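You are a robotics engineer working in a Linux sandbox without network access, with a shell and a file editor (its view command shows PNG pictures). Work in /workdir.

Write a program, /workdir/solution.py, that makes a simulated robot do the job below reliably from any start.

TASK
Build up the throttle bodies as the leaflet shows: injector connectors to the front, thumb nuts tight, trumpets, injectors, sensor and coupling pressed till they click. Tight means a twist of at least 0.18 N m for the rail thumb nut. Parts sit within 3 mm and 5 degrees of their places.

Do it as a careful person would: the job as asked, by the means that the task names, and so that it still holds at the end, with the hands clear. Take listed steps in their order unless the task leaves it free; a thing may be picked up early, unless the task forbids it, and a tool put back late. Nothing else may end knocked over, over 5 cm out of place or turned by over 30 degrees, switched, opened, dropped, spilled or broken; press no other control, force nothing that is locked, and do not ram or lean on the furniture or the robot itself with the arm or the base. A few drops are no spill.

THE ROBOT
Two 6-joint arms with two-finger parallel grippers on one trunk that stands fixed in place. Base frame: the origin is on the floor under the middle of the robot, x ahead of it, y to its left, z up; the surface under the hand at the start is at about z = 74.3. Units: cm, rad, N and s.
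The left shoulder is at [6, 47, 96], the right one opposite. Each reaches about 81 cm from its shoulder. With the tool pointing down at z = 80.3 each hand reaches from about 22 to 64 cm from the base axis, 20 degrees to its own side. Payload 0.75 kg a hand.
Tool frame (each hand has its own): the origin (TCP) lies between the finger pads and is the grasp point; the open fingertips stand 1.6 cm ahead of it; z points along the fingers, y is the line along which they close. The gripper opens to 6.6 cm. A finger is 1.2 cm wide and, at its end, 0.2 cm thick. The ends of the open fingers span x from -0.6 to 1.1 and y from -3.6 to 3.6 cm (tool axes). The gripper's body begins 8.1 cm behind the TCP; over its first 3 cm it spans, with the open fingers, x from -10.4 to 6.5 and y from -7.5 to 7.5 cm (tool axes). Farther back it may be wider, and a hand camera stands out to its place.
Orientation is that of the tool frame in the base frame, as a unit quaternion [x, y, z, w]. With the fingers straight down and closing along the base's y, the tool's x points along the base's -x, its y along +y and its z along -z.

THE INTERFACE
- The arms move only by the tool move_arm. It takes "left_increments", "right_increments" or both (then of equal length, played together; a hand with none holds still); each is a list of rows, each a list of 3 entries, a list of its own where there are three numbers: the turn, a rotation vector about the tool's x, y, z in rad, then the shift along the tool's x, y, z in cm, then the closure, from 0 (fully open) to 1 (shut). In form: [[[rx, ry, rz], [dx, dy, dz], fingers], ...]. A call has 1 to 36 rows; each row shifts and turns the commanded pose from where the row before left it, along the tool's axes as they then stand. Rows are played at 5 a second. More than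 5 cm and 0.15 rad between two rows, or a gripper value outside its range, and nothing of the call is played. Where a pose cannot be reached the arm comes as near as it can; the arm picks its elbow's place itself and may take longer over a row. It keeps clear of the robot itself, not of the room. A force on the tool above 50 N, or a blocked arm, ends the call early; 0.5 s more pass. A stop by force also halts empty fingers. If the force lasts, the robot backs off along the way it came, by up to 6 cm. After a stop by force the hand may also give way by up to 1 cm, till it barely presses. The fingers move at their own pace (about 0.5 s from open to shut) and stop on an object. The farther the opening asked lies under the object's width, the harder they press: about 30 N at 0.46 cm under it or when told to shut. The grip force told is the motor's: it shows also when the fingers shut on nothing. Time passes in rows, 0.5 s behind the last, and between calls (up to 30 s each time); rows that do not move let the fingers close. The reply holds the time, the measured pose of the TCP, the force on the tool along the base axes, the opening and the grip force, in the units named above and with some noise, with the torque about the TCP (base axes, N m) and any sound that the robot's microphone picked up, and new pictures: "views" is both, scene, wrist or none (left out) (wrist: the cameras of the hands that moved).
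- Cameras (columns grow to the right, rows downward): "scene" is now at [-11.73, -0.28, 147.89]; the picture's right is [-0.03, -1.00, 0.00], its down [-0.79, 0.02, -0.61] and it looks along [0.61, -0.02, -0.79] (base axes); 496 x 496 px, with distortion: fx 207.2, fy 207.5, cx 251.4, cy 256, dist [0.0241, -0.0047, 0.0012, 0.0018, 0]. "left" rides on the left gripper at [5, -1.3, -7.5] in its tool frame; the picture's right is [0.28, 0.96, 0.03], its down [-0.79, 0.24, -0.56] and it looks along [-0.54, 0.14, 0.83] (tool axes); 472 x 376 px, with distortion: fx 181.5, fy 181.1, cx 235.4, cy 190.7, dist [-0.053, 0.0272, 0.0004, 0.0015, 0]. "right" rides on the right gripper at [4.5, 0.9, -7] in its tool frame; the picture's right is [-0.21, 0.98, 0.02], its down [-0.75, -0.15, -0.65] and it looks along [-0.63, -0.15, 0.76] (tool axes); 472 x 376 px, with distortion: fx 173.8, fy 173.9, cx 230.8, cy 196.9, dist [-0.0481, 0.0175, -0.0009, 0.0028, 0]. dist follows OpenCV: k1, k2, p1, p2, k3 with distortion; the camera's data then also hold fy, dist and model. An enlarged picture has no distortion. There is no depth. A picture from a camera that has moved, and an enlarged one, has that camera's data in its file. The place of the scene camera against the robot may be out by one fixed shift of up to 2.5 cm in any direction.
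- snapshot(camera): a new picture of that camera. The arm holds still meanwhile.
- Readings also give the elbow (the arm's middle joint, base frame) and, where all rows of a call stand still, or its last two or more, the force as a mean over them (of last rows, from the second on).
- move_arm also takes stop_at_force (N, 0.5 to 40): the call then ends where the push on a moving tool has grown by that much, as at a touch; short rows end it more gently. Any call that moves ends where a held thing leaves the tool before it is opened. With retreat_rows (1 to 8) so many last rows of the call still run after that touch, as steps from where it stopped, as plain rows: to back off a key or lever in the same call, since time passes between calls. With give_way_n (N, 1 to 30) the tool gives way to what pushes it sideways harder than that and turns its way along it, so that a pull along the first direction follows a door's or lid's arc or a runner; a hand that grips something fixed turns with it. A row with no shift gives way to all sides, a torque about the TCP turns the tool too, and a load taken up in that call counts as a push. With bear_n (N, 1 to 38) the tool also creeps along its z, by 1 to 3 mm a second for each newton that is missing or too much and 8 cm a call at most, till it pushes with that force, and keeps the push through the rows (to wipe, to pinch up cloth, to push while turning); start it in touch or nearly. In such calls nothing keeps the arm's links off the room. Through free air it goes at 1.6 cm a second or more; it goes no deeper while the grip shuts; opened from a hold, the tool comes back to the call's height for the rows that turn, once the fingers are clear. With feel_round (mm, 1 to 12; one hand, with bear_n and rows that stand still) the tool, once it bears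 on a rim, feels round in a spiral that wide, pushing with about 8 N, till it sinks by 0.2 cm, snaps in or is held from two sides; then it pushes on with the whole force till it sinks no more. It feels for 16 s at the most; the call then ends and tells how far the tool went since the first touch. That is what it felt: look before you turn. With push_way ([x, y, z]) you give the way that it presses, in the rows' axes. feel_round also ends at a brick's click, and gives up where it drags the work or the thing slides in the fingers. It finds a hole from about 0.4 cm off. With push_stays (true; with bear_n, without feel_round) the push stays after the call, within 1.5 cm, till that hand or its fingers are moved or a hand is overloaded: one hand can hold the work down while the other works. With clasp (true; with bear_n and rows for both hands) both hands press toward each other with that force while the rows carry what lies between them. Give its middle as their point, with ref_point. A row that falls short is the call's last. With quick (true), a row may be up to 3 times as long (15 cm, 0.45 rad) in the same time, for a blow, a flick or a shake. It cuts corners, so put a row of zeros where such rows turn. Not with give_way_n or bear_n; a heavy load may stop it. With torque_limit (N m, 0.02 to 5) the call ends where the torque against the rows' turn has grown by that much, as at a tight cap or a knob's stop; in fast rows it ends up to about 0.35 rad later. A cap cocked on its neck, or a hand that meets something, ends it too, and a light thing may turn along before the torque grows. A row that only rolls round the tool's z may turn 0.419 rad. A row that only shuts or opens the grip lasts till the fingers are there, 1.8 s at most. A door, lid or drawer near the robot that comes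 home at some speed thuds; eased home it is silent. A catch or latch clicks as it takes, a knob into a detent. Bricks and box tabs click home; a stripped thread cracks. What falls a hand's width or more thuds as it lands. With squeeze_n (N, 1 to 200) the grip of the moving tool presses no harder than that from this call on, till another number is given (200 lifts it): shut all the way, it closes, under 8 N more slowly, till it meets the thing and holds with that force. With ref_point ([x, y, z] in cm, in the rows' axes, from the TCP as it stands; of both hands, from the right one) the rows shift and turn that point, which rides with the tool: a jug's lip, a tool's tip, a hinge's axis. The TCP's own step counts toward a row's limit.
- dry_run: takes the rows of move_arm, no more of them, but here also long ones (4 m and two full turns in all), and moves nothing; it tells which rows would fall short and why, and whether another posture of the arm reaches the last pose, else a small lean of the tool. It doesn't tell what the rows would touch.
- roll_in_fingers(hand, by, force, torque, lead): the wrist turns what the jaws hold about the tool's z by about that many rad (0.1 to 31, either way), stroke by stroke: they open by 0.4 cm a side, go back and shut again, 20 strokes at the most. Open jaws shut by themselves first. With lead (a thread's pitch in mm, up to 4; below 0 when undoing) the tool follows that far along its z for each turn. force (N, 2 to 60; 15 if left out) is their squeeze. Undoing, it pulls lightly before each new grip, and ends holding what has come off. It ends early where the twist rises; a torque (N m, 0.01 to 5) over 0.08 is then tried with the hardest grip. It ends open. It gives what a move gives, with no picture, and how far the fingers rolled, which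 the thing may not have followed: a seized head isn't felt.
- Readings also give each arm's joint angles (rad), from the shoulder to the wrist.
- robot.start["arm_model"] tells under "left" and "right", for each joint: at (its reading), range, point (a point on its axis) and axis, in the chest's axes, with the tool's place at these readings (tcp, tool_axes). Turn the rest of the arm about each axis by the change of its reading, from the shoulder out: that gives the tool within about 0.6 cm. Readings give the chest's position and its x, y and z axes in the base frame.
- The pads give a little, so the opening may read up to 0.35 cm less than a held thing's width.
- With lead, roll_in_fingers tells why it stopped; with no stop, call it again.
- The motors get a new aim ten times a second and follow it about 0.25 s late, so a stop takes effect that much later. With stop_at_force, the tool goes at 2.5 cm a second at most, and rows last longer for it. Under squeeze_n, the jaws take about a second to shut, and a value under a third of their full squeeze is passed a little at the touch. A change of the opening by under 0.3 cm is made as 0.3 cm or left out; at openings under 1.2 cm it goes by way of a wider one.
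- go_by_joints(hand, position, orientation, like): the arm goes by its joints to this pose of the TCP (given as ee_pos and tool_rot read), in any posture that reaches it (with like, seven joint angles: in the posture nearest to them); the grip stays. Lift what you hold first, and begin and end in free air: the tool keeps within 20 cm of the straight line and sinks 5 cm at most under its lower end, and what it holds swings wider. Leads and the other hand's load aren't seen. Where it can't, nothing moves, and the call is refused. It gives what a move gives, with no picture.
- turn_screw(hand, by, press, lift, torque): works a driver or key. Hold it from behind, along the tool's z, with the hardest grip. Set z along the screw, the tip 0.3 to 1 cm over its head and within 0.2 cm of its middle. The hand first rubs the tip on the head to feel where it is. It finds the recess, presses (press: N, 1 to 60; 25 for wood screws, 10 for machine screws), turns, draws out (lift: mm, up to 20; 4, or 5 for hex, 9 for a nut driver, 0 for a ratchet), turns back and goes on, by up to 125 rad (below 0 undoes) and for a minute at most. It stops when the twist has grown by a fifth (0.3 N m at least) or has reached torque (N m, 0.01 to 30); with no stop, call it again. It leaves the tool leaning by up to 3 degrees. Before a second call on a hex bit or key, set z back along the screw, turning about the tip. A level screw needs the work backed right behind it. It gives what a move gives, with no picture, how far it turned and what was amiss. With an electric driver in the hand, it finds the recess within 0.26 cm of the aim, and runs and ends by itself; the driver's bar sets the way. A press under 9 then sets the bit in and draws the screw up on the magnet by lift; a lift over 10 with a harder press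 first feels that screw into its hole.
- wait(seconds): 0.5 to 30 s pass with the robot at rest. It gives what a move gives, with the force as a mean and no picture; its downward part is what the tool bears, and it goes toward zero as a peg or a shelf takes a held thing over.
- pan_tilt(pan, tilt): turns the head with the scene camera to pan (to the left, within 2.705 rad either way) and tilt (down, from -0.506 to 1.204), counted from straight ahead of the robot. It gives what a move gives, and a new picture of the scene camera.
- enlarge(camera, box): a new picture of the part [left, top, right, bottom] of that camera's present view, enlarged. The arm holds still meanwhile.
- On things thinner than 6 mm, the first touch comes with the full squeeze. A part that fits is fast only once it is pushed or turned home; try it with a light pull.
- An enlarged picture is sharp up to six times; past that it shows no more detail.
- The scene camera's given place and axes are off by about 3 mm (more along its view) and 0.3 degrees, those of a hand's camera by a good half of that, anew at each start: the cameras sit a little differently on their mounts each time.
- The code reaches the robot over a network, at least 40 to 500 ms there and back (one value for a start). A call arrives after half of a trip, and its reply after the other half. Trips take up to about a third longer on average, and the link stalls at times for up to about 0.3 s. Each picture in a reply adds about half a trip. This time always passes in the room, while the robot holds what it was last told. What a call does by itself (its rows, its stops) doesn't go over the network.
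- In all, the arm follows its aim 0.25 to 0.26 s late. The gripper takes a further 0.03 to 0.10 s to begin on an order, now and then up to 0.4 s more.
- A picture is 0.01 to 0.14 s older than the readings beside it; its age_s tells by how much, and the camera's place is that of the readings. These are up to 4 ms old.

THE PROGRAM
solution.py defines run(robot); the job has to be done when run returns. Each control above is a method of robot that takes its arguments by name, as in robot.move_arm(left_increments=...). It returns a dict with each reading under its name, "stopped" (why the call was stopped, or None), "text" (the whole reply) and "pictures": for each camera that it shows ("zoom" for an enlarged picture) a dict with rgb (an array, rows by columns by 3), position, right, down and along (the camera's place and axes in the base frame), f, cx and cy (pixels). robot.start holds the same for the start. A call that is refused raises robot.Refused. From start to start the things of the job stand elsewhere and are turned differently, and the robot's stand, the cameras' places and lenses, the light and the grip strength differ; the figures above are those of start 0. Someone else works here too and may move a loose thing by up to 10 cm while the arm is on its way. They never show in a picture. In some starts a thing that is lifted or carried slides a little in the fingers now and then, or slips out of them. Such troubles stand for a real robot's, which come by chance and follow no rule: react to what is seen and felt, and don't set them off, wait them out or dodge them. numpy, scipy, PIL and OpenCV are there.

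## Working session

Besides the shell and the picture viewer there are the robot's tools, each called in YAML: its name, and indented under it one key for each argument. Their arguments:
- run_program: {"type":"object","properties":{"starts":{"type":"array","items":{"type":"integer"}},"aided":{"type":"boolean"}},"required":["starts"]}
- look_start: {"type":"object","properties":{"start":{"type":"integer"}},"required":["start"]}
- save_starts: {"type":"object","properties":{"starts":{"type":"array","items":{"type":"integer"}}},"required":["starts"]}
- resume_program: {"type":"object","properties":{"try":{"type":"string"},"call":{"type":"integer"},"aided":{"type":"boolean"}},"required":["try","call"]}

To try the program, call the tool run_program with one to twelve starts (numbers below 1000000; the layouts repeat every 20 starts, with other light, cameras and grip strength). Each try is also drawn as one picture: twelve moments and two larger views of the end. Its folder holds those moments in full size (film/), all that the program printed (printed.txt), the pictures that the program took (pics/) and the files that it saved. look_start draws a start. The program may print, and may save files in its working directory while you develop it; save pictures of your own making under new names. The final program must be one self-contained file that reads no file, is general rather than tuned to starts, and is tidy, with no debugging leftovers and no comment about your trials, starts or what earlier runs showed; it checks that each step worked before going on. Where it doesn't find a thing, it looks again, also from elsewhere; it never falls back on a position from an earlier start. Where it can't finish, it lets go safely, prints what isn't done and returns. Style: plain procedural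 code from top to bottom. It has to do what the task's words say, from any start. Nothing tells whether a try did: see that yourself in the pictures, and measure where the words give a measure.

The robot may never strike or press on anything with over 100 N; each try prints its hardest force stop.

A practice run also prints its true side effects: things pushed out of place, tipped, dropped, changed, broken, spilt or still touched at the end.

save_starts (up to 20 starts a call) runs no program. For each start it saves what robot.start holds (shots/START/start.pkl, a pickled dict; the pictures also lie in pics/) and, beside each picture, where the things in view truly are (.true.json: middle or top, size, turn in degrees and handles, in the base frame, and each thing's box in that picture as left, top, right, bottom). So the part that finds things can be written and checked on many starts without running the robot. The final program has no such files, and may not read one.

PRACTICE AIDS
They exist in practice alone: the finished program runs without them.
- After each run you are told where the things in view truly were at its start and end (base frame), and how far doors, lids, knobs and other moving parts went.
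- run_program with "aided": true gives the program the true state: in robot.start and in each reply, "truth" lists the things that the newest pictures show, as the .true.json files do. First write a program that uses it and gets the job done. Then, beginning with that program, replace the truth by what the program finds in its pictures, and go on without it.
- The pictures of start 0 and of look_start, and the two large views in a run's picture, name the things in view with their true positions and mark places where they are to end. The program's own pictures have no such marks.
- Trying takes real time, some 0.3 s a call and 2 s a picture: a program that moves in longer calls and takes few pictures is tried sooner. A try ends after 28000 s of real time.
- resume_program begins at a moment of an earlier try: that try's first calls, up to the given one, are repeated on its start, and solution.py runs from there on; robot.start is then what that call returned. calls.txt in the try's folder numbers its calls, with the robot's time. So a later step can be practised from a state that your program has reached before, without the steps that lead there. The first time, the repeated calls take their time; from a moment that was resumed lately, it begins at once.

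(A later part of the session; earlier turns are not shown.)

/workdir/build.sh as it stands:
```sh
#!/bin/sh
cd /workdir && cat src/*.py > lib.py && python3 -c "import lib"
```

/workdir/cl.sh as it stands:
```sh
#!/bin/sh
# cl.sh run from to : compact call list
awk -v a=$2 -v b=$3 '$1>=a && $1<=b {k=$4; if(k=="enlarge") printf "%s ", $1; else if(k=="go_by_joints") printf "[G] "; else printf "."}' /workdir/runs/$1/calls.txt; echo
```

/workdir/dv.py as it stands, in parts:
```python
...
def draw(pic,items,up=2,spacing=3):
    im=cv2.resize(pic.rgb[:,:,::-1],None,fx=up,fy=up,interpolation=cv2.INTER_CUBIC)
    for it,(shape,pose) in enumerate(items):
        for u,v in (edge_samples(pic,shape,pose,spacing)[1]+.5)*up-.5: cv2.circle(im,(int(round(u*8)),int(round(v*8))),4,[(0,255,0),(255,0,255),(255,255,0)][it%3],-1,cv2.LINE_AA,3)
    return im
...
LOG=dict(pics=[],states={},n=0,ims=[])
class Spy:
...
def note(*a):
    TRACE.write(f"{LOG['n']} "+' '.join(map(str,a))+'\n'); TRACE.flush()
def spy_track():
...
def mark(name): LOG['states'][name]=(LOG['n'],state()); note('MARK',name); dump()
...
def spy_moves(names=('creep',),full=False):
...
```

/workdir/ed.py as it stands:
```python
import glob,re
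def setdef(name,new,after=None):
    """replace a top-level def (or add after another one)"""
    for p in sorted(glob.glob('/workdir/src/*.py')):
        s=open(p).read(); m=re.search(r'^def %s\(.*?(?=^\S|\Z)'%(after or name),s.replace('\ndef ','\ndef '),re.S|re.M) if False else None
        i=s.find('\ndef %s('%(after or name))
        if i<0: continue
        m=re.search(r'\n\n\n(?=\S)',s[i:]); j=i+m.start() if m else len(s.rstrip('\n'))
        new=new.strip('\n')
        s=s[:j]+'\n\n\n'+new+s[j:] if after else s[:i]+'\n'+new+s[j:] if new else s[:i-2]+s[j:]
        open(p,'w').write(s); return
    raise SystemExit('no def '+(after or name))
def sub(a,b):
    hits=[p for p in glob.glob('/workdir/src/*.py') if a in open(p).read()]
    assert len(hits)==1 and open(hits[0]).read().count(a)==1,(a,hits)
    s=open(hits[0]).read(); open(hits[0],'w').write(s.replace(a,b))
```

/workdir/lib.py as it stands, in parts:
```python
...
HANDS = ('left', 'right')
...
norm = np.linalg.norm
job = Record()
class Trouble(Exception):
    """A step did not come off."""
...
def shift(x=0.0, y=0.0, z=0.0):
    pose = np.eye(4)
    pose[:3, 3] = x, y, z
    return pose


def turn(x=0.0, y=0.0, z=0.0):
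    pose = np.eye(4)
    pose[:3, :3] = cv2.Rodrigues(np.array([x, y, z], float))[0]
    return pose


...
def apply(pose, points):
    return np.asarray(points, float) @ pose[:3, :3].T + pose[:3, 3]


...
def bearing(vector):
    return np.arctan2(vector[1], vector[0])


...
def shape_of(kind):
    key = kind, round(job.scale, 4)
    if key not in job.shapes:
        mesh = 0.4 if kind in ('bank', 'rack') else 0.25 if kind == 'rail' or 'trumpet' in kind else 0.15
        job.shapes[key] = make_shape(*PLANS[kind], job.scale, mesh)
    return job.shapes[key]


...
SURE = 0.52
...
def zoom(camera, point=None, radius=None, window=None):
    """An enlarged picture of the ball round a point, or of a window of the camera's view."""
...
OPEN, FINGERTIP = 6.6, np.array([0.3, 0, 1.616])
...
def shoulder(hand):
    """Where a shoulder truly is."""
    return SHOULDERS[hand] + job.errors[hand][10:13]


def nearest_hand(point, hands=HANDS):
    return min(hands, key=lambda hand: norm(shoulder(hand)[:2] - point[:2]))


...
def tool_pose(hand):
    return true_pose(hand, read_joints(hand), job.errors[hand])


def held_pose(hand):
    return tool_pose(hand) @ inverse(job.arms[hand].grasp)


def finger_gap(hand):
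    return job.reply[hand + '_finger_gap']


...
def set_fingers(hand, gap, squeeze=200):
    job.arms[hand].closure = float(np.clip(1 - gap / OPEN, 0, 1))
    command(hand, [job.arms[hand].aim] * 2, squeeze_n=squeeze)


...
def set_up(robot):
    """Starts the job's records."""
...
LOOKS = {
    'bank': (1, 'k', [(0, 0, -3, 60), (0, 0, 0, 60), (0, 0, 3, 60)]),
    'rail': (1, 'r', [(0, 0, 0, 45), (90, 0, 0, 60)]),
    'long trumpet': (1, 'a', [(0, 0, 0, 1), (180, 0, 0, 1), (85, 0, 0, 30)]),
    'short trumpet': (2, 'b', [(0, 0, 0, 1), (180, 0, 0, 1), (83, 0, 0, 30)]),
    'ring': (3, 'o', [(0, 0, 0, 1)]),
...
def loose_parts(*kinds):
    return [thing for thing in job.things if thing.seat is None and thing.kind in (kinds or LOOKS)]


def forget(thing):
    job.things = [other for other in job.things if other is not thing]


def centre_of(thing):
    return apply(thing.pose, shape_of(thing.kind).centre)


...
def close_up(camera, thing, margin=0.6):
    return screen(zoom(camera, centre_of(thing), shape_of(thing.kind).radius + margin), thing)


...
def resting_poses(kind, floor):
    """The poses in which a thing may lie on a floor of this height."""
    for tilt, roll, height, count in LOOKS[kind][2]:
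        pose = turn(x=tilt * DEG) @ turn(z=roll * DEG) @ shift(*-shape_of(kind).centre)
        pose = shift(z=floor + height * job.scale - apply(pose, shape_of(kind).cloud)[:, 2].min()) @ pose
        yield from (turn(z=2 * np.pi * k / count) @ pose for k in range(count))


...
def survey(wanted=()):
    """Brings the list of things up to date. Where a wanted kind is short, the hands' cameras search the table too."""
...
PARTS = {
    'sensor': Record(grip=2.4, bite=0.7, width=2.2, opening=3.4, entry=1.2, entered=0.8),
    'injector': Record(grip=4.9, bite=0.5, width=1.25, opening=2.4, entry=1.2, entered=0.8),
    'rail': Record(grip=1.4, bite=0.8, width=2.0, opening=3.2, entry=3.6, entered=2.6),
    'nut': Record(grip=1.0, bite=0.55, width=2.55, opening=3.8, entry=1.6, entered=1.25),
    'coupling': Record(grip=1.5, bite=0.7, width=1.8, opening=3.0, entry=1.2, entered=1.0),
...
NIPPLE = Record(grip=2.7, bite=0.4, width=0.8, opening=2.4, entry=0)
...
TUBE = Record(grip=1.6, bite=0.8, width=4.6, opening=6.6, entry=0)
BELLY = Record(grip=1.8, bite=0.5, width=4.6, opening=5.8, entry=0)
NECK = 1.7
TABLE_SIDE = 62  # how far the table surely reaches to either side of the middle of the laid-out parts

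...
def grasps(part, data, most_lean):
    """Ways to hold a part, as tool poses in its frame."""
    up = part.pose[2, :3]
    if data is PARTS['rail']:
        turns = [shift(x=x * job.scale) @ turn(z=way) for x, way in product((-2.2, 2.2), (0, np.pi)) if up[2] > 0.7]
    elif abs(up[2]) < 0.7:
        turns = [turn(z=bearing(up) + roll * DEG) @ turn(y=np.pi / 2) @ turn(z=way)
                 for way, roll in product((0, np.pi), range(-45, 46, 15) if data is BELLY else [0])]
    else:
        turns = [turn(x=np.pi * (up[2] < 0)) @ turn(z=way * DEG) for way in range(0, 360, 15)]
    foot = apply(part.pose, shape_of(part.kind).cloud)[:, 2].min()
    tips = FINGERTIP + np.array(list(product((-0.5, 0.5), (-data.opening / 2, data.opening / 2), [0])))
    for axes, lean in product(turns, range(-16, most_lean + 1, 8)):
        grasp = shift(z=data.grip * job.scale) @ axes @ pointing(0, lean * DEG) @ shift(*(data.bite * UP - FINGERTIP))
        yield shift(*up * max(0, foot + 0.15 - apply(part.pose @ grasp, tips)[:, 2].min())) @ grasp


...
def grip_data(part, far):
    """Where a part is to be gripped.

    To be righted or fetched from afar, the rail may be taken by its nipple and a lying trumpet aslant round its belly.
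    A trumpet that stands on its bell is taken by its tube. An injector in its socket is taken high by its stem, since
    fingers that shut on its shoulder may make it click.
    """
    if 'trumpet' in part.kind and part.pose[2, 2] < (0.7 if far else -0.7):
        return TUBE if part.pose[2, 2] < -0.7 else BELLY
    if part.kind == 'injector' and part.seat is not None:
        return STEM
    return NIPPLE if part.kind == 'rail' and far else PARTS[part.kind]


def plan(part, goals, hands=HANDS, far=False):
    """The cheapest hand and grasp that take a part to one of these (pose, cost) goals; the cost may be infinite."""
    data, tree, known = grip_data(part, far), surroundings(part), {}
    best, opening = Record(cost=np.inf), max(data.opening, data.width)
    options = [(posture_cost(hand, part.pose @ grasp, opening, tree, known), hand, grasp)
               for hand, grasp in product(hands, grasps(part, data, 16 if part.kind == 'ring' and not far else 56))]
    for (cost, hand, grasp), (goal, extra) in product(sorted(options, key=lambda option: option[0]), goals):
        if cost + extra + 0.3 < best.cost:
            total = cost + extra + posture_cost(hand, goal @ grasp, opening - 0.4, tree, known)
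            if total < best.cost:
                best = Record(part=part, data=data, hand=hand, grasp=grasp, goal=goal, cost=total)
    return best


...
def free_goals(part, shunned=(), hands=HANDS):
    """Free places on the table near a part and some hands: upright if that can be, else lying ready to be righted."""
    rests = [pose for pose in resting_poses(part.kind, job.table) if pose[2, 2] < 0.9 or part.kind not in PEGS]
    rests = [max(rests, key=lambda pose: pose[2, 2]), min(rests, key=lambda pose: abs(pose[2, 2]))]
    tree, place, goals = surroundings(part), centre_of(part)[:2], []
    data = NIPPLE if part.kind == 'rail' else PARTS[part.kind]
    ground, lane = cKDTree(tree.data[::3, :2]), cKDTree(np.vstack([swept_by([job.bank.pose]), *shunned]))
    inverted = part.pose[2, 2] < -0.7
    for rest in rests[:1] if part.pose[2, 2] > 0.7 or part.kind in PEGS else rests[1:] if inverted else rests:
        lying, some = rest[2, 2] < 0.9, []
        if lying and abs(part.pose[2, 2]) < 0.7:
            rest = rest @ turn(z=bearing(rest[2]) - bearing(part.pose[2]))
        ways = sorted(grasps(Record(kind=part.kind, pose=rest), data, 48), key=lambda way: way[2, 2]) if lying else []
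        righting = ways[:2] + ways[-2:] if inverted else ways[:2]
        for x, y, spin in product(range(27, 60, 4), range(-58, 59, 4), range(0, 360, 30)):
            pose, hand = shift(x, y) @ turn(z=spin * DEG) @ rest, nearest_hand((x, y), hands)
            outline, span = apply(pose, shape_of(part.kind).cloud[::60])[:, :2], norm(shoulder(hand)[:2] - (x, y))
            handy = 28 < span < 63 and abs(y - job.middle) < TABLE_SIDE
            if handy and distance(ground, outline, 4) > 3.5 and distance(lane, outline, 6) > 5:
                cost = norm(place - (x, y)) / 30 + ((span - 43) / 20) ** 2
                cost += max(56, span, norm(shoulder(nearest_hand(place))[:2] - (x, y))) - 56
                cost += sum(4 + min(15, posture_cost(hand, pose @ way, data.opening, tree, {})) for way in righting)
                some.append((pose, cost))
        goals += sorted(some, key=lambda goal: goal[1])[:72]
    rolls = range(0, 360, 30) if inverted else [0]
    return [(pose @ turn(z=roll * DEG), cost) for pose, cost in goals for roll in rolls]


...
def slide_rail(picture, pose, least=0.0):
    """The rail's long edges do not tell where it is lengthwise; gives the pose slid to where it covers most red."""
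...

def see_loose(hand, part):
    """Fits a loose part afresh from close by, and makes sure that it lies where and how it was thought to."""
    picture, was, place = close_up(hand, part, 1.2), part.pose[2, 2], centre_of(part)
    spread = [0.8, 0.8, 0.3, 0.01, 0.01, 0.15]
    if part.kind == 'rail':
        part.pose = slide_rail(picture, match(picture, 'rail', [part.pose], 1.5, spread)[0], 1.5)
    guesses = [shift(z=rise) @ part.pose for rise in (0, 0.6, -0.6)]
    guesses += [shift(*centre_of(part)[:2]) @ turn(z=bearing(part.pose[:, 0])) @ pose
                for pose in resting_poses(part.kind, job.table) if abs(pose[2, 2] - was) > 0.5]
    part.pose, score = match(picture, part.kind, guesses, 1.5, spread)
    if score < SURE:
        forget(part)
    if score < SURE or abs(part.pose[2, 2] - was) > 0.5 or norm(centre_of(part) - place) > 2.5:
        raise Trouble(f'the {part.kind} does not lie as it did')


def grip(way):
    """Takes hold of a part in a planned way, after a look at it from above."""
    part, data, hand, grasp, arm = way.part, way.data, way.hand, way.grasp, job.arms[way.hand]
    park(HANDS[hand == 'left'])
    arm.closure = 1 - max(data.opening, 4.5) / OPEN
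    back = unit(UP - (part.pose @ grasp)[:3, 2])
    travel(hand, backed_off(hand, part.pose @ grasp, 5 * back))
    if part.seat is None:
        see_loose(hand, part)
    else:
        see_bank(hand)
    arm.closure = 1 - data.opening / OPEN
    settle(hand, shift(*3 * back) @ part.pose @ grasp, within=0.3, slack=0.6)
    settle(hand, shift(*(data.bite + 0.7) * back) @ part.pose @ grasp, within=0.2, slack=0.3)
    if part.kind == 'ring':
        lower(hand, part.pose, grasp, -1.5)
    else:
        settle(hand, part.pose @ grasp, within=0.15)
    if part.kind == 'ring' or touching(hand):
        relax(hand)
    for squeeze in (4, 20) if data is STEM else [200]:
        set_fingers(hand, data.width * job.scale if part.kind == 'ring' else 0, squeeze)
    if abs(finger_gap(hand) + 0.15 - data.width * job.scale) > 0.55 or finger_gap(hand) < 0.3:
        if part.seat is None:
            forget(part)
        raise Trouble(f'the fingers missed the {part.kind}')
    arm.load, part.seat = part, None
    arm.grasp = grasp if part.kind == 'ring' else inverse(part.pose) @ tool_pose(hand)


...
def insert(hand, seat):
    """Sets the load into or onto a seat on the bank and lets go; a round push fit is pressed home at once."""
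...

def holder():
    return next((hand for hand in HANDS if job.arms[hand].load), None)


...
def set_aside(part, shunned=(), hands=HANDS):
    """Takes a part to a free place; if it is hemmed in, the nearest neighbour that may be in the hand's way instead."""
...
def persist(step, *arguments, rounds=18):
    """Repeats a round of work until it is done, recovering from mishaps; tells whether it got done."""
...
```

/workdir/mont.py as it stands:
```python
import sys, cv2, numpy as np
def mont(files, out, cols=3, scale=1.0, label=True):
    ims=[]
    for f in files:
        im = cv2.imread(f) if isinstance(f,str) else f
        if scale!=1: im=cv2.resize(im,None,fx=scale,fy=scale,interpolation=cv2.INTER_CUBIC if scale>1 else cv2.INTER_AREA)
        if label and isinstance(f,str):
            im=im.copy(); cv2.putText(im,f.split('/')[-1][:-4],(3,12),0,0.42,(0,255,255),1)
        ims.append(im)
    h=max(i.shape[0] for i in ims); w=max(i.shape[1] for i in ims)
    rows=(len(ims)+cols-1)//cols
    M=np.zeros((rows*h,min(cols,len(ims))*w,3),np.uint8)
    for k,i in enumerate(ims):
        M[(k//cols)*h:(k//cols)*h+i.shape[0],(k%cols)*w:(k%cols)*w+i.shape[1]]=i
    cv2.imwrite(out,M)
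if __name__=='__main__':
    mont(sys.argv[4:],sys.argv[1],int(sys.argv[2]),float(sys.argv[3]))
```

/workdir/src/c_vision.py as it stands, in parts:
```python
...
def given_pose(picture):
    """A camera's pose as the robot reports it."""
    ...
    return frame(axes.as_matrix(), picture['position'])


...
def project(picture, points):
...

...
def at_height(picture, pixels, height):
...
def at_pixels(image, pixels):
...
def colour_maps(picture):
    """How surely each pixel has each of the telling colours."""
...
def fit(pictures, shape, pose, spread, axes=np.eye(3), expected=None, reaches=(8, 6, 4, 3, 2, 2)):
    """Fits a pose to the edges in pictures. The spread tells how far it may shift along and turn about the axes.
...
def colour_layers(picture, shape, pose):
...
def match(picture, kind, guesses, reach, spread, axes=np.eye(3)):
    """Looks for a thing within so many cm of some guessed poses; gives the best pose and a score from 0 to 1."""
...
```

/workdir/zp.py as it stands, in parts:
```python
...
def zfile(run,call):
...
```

View /workdir/tmp/a.png

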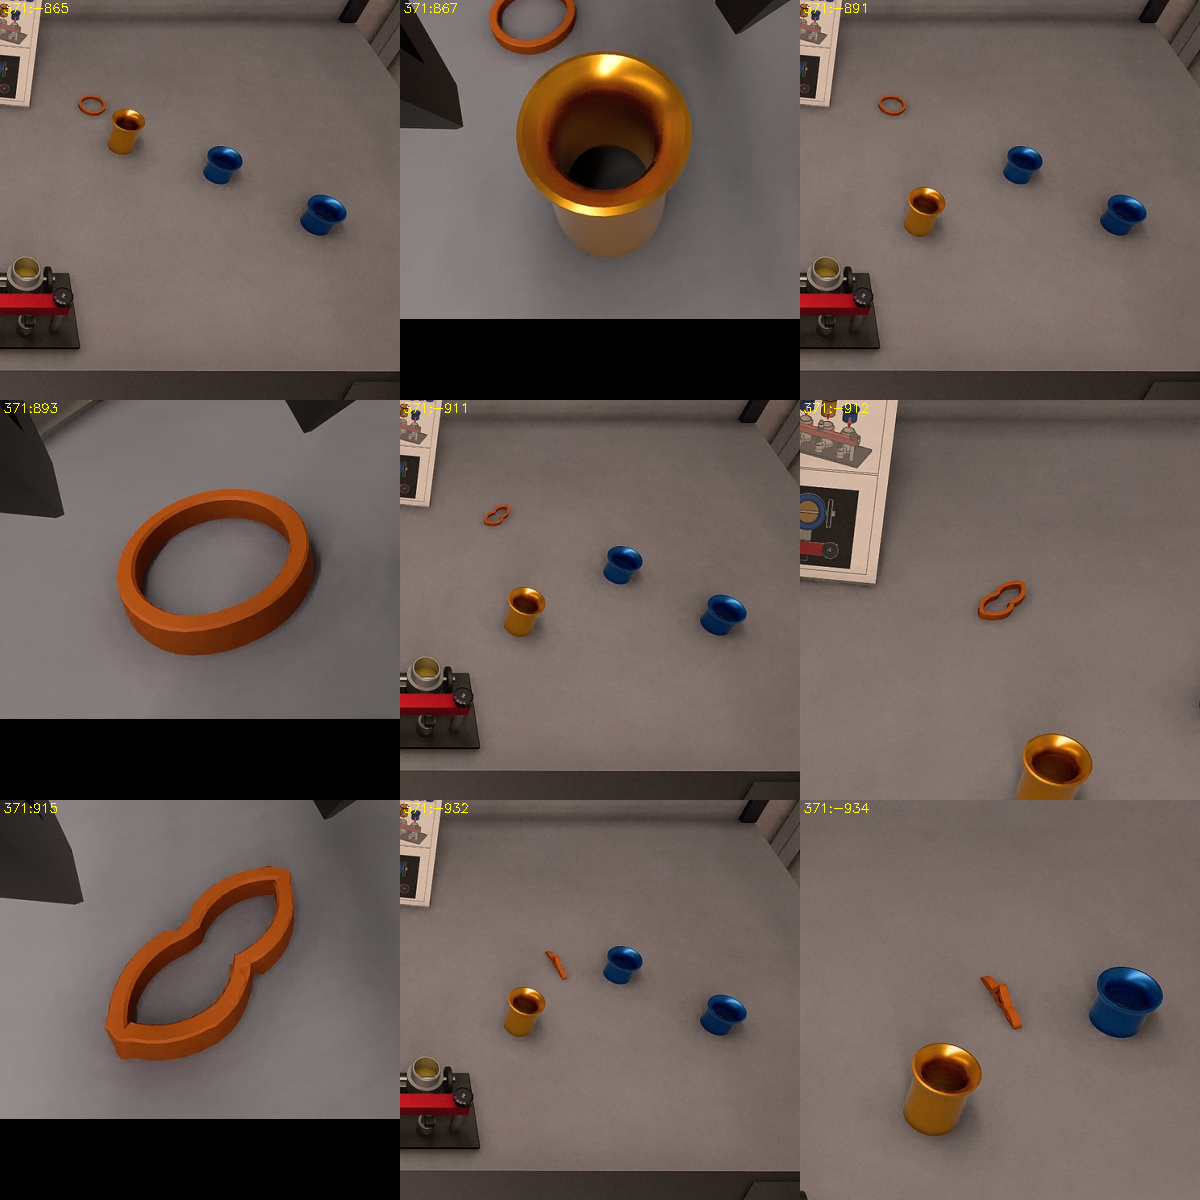

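```bash
cd /workdir && cat > off.py <<'E'
"""offline helpers for self-contained runs"""
from dv import *
from zp import zfile
import json
def load(run,call,camera):
    f=zfile(run,call); d=json.load(open(f[:-4]+'.json')); rgb=cv2.imread(f)[:,:,::-1].copy(); g=given_pose(d)
    return Record(camera=camera,rgb=rgb,f=d['f'],middle=np.array([d['cx'],d['cy']]),given=g,pose=g,maps={},screens=[])
def grey_of(run,calls): return np.mean([np.median(load(run,c,'left').rgb[:250],(0,1)) for c in calls],0)
def parts_of(pic,kind,pose):
    sh=shape_of(kind); maps=colour_maps(pic); out={}
    for im,px,w in colour_layers(pic,sh,pose):
        name=[k for k,v in maps.items() if v is im][0]; out[name]=(round(float(w*len(px)),2),round(float(at_pixels(im,px).mean()),2))
    return out,round(fit([pic],sh,pose,[.01]*6,reaches=(3,))[1],2)
E
cat > t108.py <<'E'
from off import *
run='074_start367'
vars(job).update(scale=0.96,shapes={},greys={'left':grey_of(run,[18,19,21,22,24,25,27,29])},table=74.0)
print(job.greys)
pic=load(run,980,'left')
P=at_height(pic,np.array([472-212*1.18,376-245*1.18]),75.7)-[0,0,1.7]
gs=[shift(*P+[0,0,z]) for z in (0,.6,-.6,1.2,-1.2)]
p,q=match(pic,'coupling',gs,1.5,[.8,.8,.6,.08,.08,.15]); print(p[:3,3],q,parts_of(pic,'coupling',p))
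im=cv2.GaussianBlur((pic.rgb/job.greys['left']).astype(np.float32),(0,0),.8); hsv=cv2.cvtColor(im,cv2.COLOR_RGB2HSV)
print(at_pixels(hsv,project(pic,apply(p,[(0,0,3.2),(.2,0,3.2),(.8,0,2.2),(0,.8,2.2),(-.8,0,2.2),(-.86,0,.7),(0,1.5,0)]))))
cv2.imwrite('tmp/a.png',draw(pic,[(shape_of('coupling'),p)],2,5)[::-1,::-1])
E
rm -f tmp/a.png; python3 t108.py
```

```text
{'left': array([117.12, 105.12,  98.88])}
[44.86 23.94 74.29] 0.8054419164984744 ({'y': (0.29, 0.88), 'k': (0.25, 0.36), 's': (0.43, 0.94)}, np.float64(0.87))
[[ 38.3    0.68   0.89]
 [ 37.83   0.69   0.87]
 [ 37.96   0.46   0.86]
 [ 36.13   0.04   0.97]
 [ 58.28   0.02   1.47]
 [ 13.62   0.01   0.47]
 [164.61   0.01   0.88]]
```

View /workdir/tmp/a.png

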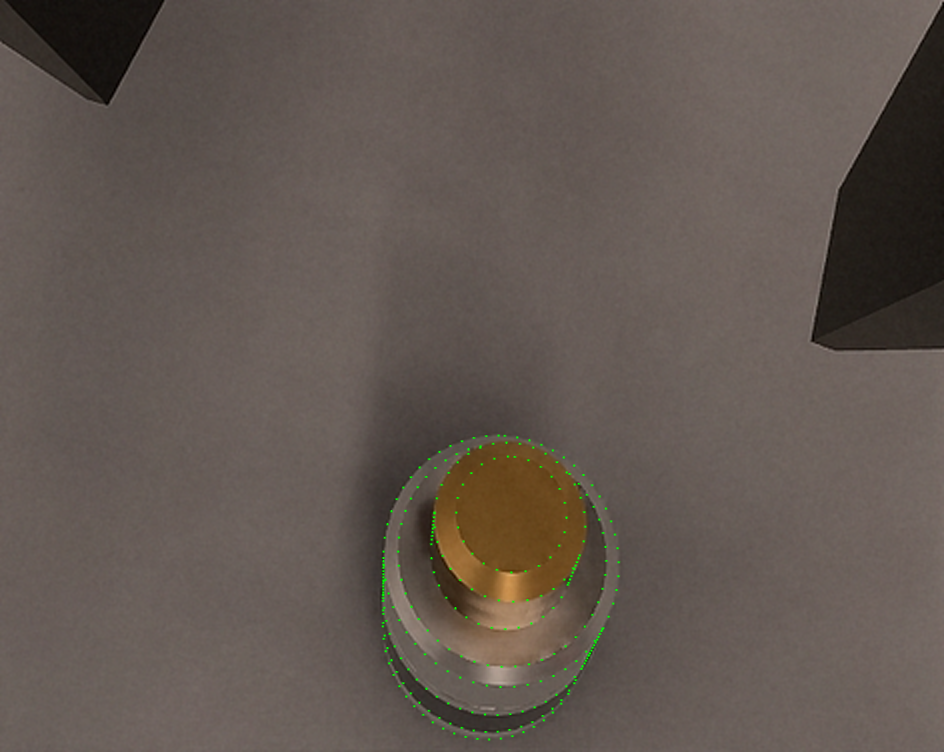

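```bash
cd /workdir && cat > t108.py <<'E'
from off import *
import glob
run='074_start367'
f=sorted(glob.glob(f'runs/{run}/pics/*_scene.png'))[-1]; print(f)
rgb=cv2.imread(f)[:,:,::-1]
vars(job).update(scale=0.96,shapes={},greys={'scene':np.median(rgb[200:300,120:380],(0,1))},table=74.1)
print(job.greys); ims=[]
kind='coupling'; shape=shape_of(kind)
for table in (73.6,74.1,74.6):
  job.table=table
  pic=load(run,975,'scene'); place=at_height(pic,np.array([248,246.]),job.table+1)
  guesses=[]
  for pose in resting_poses(kind, job.table):
        middle = apply(pose, shape.skin[shape.colours == LOOKS[kind][1]].mean(0))
        guesses.append(shift(*at_height(pic, project(pic, place), middle[2]) - middle) @ pose)
  for gs in (guesses[:1],guesses[1:],guesses):
    p,q=match(pic,kind,gs,min(6, 0.8 * shape.radius), [3, 3, .1, 0.004, 0.004, 0.3]); print(p[:3,3],p[2,2].round(1),q.round(2),parts_of(pic,kind,p))
    ims.append(draw(pic,[(shape,p)],5,3)[1050:1500,1050:1500])
    if len(gs)==1:
        w=load(run,972,'scene'); pp,qq=match(w,kind,[p],0.6,[0.5, 0.5, 0.1, 0.004, 0.004, 0.05]); print(' wide',qq,parts_of(w,kind,pp))
im=cv2.GaussianBlur((pic.rgb/job.greys['scene']).astype(np.float32),(0,0),.8); hsv=cv2.cvtColor(im,cv2.COLOR_RGB2HSV); print(hsv[240:252:2,248])
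mont(ims[3:6],'tmp/a.png',3)
E
rm -f tmp/a.png; python3 t108.py
```

```text
runs/074_start367/pics/006_scene.png
{'scene': array([137., 123., 116.])}
[46.66 22.67 73.6 ] 1.0 0.8 ({'y': (0.28, 0.97), 'k': (0.26, 0.85), 's': (0.42, 0.88)}, np.float64(0.73))
 wide 0.7884947829632365 ({'y': (0.28, 1.0), 'k': (0.26, 0.82), 's': (0.42, 0.87)}, np.float64(0.69))
[45.6  22.31 74.46] -0.0 0.45 ({'y': (0.19, 0.97), 'k': (0.31, 0.32), 's': (0.47, 0.53)}, np.float64(0.37))
[46.66 22.67 73.6 ] 1.0 0.8 ({'y': (0.28, 0.97), 'k': (0.26, 0.85), 's': (0.42, 0.88)}, np.float64(0.73))
[46.26 22.52 74.1 ] 1.0 0.79 ({'y': (0.28, 0.97), 'k': (0.26, 0.84), 's': (0.42, 0.88)}, np.float64(0.72))
 wide 0.7724930775575675 ({'y': (0.28, 0.97), 'k': (0.26, 0.82), 's': (0.42, 0.88)}, np.float64(0.7))
[45.2  22.06 74.96] 0.0 0.44 ({'y': (0.19, 0.98), 'k': (0.31, 0.34), 's': (0.47, 0.54)}, np.float64(0.37))
[46.26 22.52 74.1 ] 1.0 0.79 ({'y': (0.28, 0.97), 'k': (0.26, 0.84), 's': (0.42, 0.88)}, np.float64(0.72))
[45.87 22.37 74.6 ] 1.0 0.79 ({'y': (0.28, 0.97), 'k': (0.26, 0.84), 's': (0.42, 0.88)}, np.float64(0.71))
 wide 0.7709305365999514 ({'y': (0.28, 0.97), 'k': (0.26, 0.77), 's': (0.42, 0.86)}, np.float64(0.7))
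[44.75 21.9  75.46] 0.0 0.46 ({'y': (0.19, 0.95), 'k': (0.31, 0.32), 's': (0.47, 0.56)}, np.float64(0.39))
[45.87 22.37 74.6 ] 1.0 0.79 ({'y': (0.28, 0.97), 'k': (0.26, 0.84), 's': (0.42, 0.88)}, np.float64(0.71))
[[35.66  0.69  0.76]
 [35.8   0.68  0.78]
 [36.09  0.71  0.83]
 [38.78  0.53  1.25]
 [41.64  0.47  1.37]
 [38.33  0.64  0.9 ]]
```

View /workdir/tmp/a.png

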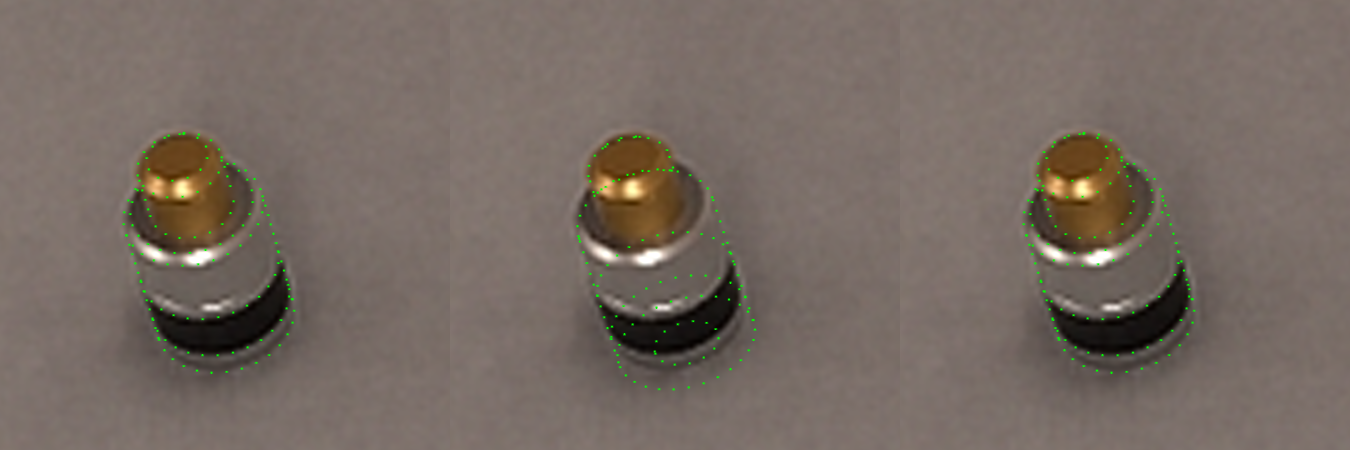

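```bash
cd /workdir && ./cl.sh 074_start367 50 700
```

```text
.51 .53 .55 56 57 58 59 60 61 62 63 64 65 66 67 68 69 70 71 72 73 74 75 76 77 78 79 80 81 82 83 84 85 86 87 88 89 90 91 92 93 .95 .......103 .........113 114 115 116 117 .119 .......127 ......134 ..137 138 139 ..142 ..........153 ......160 161 162 .164 ...168 .............182 183 184 .186 .....192 ...............208 209 210 211 212 213 .215 ..........226 .228 229 .231 232 ..............247 .........257 258 259 .261 .....267 .269 270 ........279 .......287 288 .......296 .298 .300 ........309 310 ..313 314 315 .317 .........327 .329 330 ...........342 .......350 351 ........360 .362 .364 ........373 374 ..377 378 379 .381 .......389 .391 392 .........402 ....407 408 ....413 .......421 .423 424 .......432 .......440 441 ..........452 .454 .........464 465 ..468 469 470 .472 .......480 .482 483 484 485 .487 488 489 490 .....................512 513 514 .......522 523 ..526 527 528 .530 .......538 .540 541 542 .544 545 546 ..............561 562 .....568 569 .............................................[G] ..618 619 620 .622 .......630 ..633 634 ..........645 ......652 653 ...............................................
```

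```bash
cd /workdir && python3 zp.py 300 4 074_start367:95,119,164,186,215,261,317,381,530,622,752,765 && cat > t109.py <<'E'
from off import *
run='074_start367'
for c in (752,765,779,980):
    p=load(run,c,'left'); print(c,p.pose[:3,3],at_height(p,np.array([236,188.]),75.9),p.f,p.middle)
E
python3 t109.py
```

```text
752 [42.63 24.18 88.53] [46.43 24.16 75.9 ] 744.4 [255.  456.4]
765 [42.58 24.22 87.82] [46.38 24.16 75.9 ] 727.6 [257.1 426.8]
779 [42.67 24.05 88.01] [46.43 24.11 75.9 ] 731.6 [250.7 431.1]
980 [42.64 24.2  88.24] [46.45 24.11 75.9 ] 741.6 [257.5 437.4]
```

View /workdir/tmp/a.png

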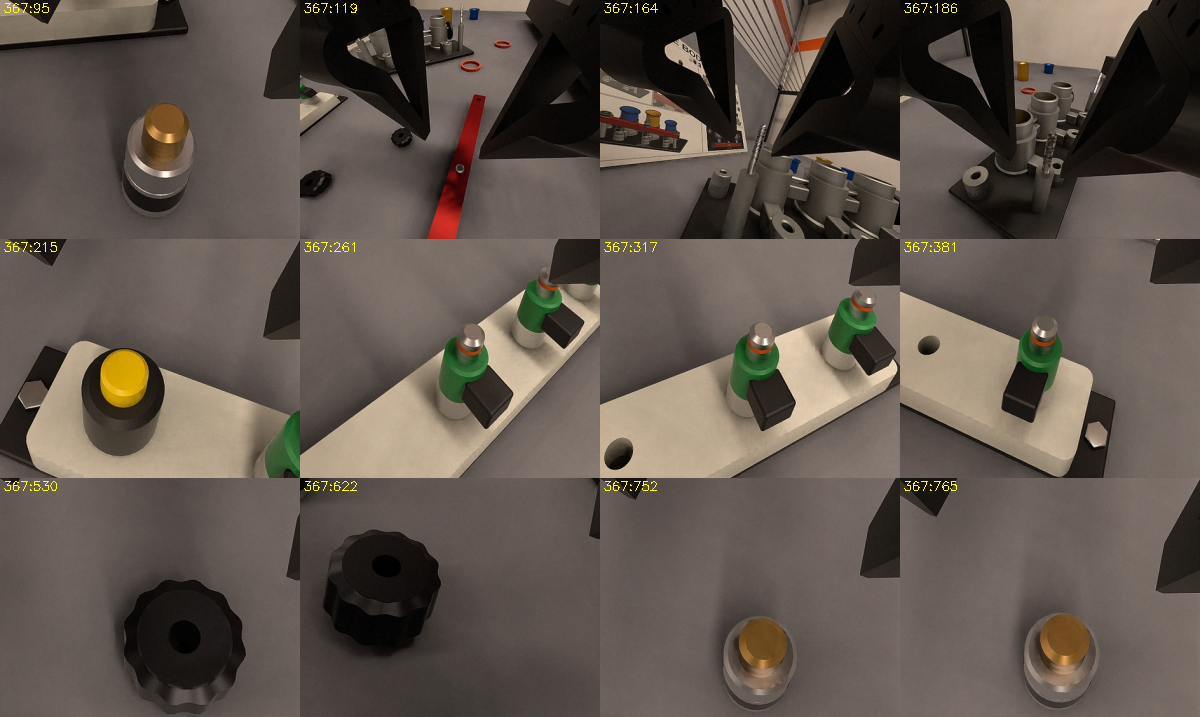

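```bash
cd /workdir && cat > t108.py <<'E'
from off import *
run='074_start367'
vars(job).update(scale=0.96,shapes={},greys={'left':grey_of(run,[18,19,21,22,24,25,27,29])},table=74.0)
pic=load(run,980,'left')
for table in (73.3,73.8,74.3,74.8,75.3):
  job.table=table
  P=shift(*at_height(pic,np.array([236,188.]),table+1.63)-[0,0,1.63])
  gs=[shift(z=z)@P for z in (0,.6,-.6)]+[shift(*P[:2,3])@p for p in resting_poses('coupling',table) if p[2,2]<.5]
  for reach in (1.5,2.5):
    p,q=match(pic,'coupling',gs,reach,[.8,.8,.3,.01,.01,.15]); print(table,reach,p[:3,3],(p-P)[:3,3],p[2,2].round(1),q.round(2),parts_of(pic,'coupling',p))
E
python3 t108.py
```

```text
73.3 1.5 [45.47 23.88 72.68] [-1.28 -0.23 -0.62] 1.0 0.48 ({'y': (0.29, 0.97), 'k': (0.25, 0.0), 's': (0.43, 0.77)}, np.float64(0.37))
73.3 2.5 [44.96 23.91 73.82] [-1.79 -0.2   0.52] 1.0 0.52 ({'y': (0.3, 0.63), 'k': (0.25, 0.44), 's': (0.42, 0.84)}, np.float64(0.42))
73.8 1.5 [45.22 23.99 73.32] [-1.37 -0.11 -0.48] 1.0 0.47 ({'y': (0.29, 0.82), 'k': (0.25, 0.06), 's': (0.43, 0.81)}, np.float64(0.37))
73.8 2.5 [44.9  23.93 74.37] [-1.69 -0.18  0.57] 1.0 0.56 ({'y': (0.3, 0.71), 'k': (0.25, 0.45), 's': (0.43, 0.86)}, np.float64(0.45))
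74.3 1.5 [45.   23.87 74.22] [-1.44 -0.24 -0.08] 1.0 0.61 ({'y': (0.3, 0.87), 'k': (0.25, 0.0), 's': (0.42, 0.87)}, np.float64(0.6))
74.3 2.5 [44.89 23.93 74.52] [-1.55 -0.18  0.22] 1.0 0.57 ({'y': (0.3, 0.71), 'k': (0.25, 0.44), 's': (0.43, 0.85)}, np.float64(0.47))
74.8 1.5 [45.   23.87 74.21] [-1.29 -0.24 -0.59] 1.0 0.61 ({'y': (0.29, 0.88), 'k': (0.25, 0.0), 's': (0.43, 0.88)}, np.float64(0.6))
74.8 2.5 [44.87 23.93 74.78] [-1.42 -0.18 -0.02] 1.0 0.58 ({'y': (0.3, 0.7), 'k': (0.25, 0.47), 's': (0.43, 0.86)}, np.float64(0.47))
75.3 1.5 [44.85 23.93 74.91] [-1.28 -0.19 -0.39] 1.0 0.59 ({'y': (0.3, 0.7), 'k': (0.25, 0.46), 's': (0.43, 0.88)}, np.float64(0.49))
75.3 2.5 [44.85 23.93 74.95] [-1.28 -0.19 -0.35] 1.0 0.58 ({'y': (0.3, 0.69), 'k': (0.25, 0.45), 's': (0.43, 0.88)}, np.float64(0.49))
```

```bash
cd /workdir && for s in 361 365 366 368 372; do echo $s; ./cl.sh 074_start$s 60 1200 | grep -oE '.{0,22}[0-9]+ \.{0,3}\[G\] \.{0,3}\[G\].{0,40}' ; done
```

```text
361
 964 965 966 967 968 .970 [G] ...[G] .977 978 979 980 981 982 983 984 .986 .
365
18 419 ..422 423 424 .426 ...[G] [G] .433 434 435 436 437 438 439 440 .442 .
366
84 85 86 87 88 89 90 .92 [G] ...[G] ..100 101 102 103 104 105 ..108 .......
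 .400 ......407 ..410 411 .[G] [G] ..417 418 419 420 .422 .......430 431 .
368
...[G] ..758 759 760 .762 ...[G] [G] ..770 771 772 773 774 775 776 777 .779 
372
 ..95 ...........107 .109 .[G] [G] ..115 116 117 ......124 125 126 .128 ..
.........919 920 921 .923 [G] ...[G] .930 931 932 933 .935 .....941 .943 944
```

```bash
cd /workdir && ./cl.sh 074_start372 80 200; python3 zp.py 300 4 074_start361:970,986 074_start365:426,442 074_start366:92,108 074_start368:762,779 074_start372:923,935,95,107,109,-115,-117,-126
```

```text
80 81 82 83 84 85 86 87 88 89 90 91 92 ..95 ...........107 .109 .[G] [G] ..115 116 117 ......124 125 126 .128 ....133 ................150 151 152 .154 .....160 ................177 178 179 180 181 182 .184 ..........195 .197 198 ..
```

View /workdir/tmp/a.png

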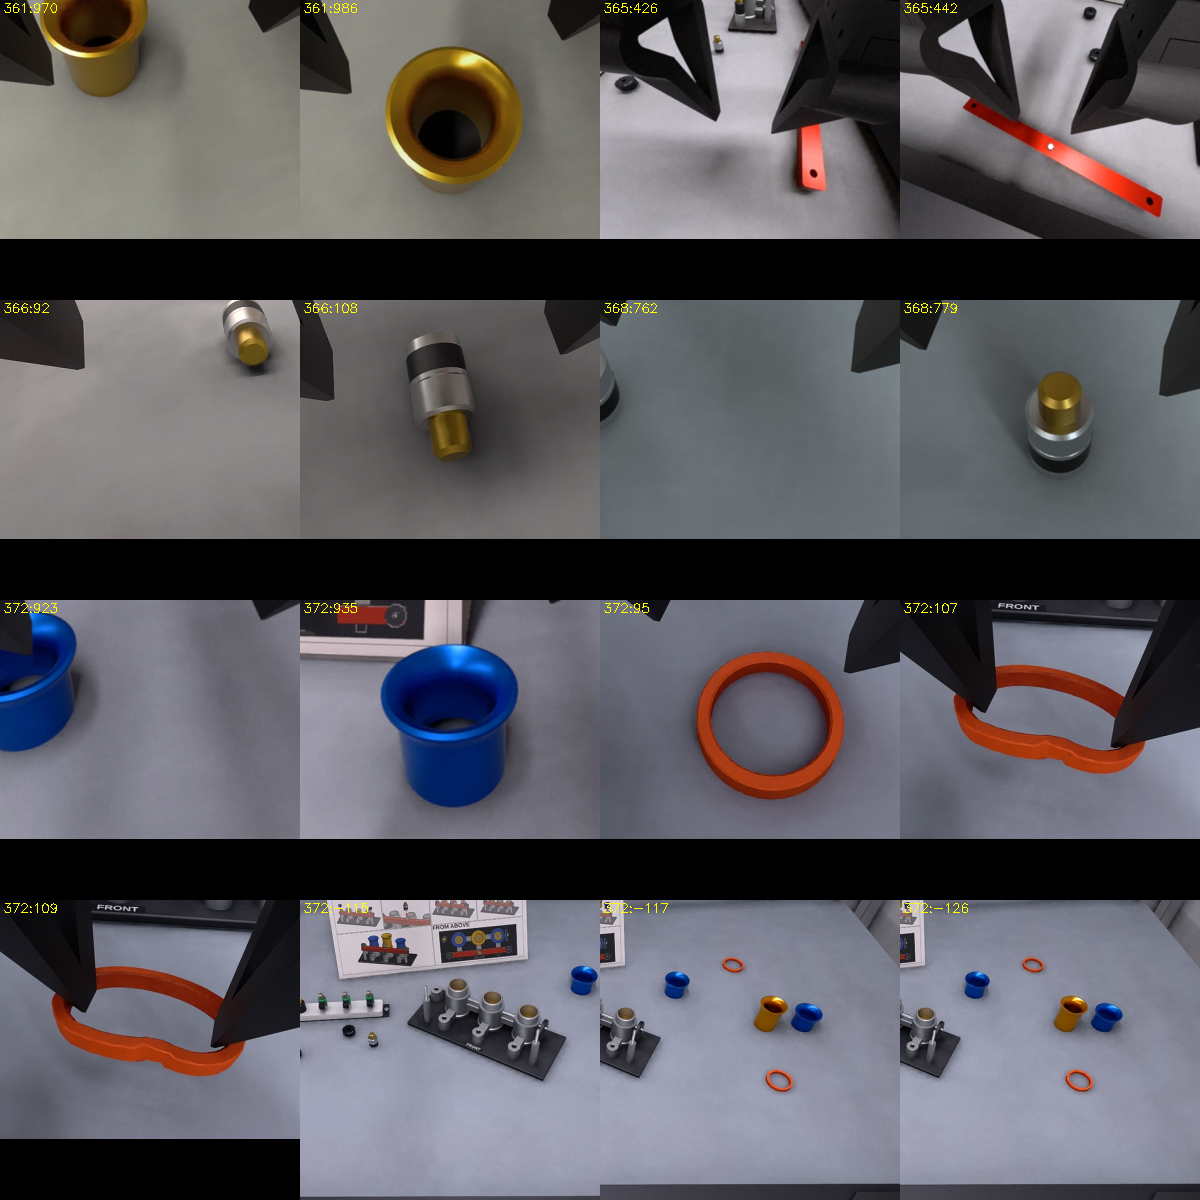

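```bash
cd /workdir && python3 - <<'E'
from ed import *
setdef('see_loose','''def see_loose(hand, part):
    """Fits a loose part afresh from close by, and makes sure that it lies where and how it was thought to.

    If it fits poorly, a second look allows for more error in the camera's aim.
    """
    expected, place, best = part.pose, centre_of(part), (part.pose, 0)
    for doubt in (1, 2):
        picture, pose = close_up(hand, part, 1.2 * doubt), expected
        spread = np.array([0.8, 0.8, 0.3, 0.01, 0.01, 0.15]) * doubt ** np.array([1, 1, 1, 2, 2, 0])
        if part.kind == 'rail':
            pose = slide_rail(picture, match(picture, 'rail', [pose], 1.5, spread)[0], 1.5)
        middle = apply(pose, shape_of(part.kind).centre)
        guesses = [shift(z=rise * doubt) @ pose for rise in (0, 0.6, -0.6)]
        guesses += [shift(*middle[:2]) @ turn(z=bearing(pose[:, 0])) @ rest
                    for rest in resting_poses(part.kind, job.table) if abs(rest[2, 2] - expected[2, 2]) > 0.5]
        pose, score = match(picture, part.kind, guesses, 0.5 + doubt, spread)
        if score > best[1] + 0.05:
            best = pose, score
        if score > SURE + 0.06:
            break
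    part.pose, score = best
    if score < SURE:
        forget(part)
    if score < SURE or abs(part.pose[2, 2] - expected[2, 2]) > 0.5 or norm(centre_of(part) - place) > 3:
        raise Trouble(f'the {part.kind} does not lie as it did')
''')
sub("""BELLY = Record(grip=1.8, bite=0.5, width=4.6, opening=5.8, entry=0)
""","""BELLY = Record(grip=1.8, bite=0.5, width=4.6, opening=5.8, entry=0)
WALL = Record(grip=0.55, bite=0.8, width=0.45, opening=2.2, entry=0)
""")
sub("""for way in range(0, 360, 15)]
    foot =""","""for way in range(0, 360, 15)]
    if data is WALL:
        turns = [axes @ shift(y=side * 2.25 * job.scale) for axes, side in product(turns, (1, -1))]
    foot =""")
sub("""    return NIPPLE if part.kind == 'rail' and far else PARTS[part.kind]""","""    return {**PARTS, 'rail': NIPPLE, 'ring': WALL}[part.kind] if far else PARTS[part.kind]""")
sub("""    To be righted or fetched from afar, the rail may be taken by its nipple and a lying trumpet aslant round its belly.
    A trumpet that stands on its bell is taken by its tube. An injector in its socket is taken high by its stem, since
    fingers that shut on its shoulder may make it click.""","""    To be righted or fetched from afar, the rail may be taken by its nipple, a ring by its wall and a lying trumpet
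    aslant round its belly. A trumpet that stands on its bell is taken by its tube. An injector in its socket is taken
    high by its stem, since fingers that shut on its shoulder may make it click.""")
sub("""grasps(part, data, 16 if part.kind == 'ring' and not far else 56)""","""grasps(part, data, 16 if data is PARTS['ring'] else 56)""")
sub("""        set_fingers(hand, data.width * job.scale if part.kind == 'ring' else 0, squeeze)
    if abs(finger_gap(hand) + 0.15 - data.width * job.scale) > 0.55 or finger_gap(hand) < 0.3:""","""        set_fingers(hand, data.width * job.scale if data is PARTS['ring'] else 0, squeeze)
    if abs(finger_gap(hand) + 0.15 - data.width * job.scale) > 0.55 or finger_gap(hand) < 0.3 and data is not WALL:""")
sub("""norm(shoulder(nearest_hand(place))[:2] - (x, y))) - 56""","""norm(shoulder(holder() or nearest_hand(place))[:2] - (x, y))) - 56""")
setdef('holder','')
setdef('holder','''def holder():
    return next((hand for hand in HANDS if job.arms[hand].load), None)
''',after='held_pose')
E
./build.sh; awk 'length>120' lib.py; python3 unused.py; cat > solution.py <<'E'
import sys; sys.path.insert(0,'/workdir')
from dv import *
def run(robot):
    spy_track(); spy_moves(); robot=Spy(robot); lib.set_up(robot); lib.persist(lib.prepare,rounds=3)
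    lib.survey(); job.middle=0; mark('s')
    d0=lib.draw_off
    def d(hand,gap):
        if job.arms[hand].load and job.arms[hand].load.kind=='ring': note('PIC'); zoom(hand,apply(tool_pose(hand),FINGERTIP),5)
        d0(hand,gap)
    lib.draw_off=d
    def step():
        lib.survey(['ring'])
        far=[r for r in lib.loose_parts('ring') if lib.plan(r,[(r.pose,0)]).cost==np.inf]
        if not far: return True
        print('far',centre_of(far[0]).round(1),LOG['n'])
        lib.set_aside(far[0],hands=['right'])
    print(lib.persist(step,rounds=6))
    for r in lib.loose_parts('ring'): note('PIC'); zoom('scene',centre_of(r),3)
E
```

```text
unused globals ['run']
```

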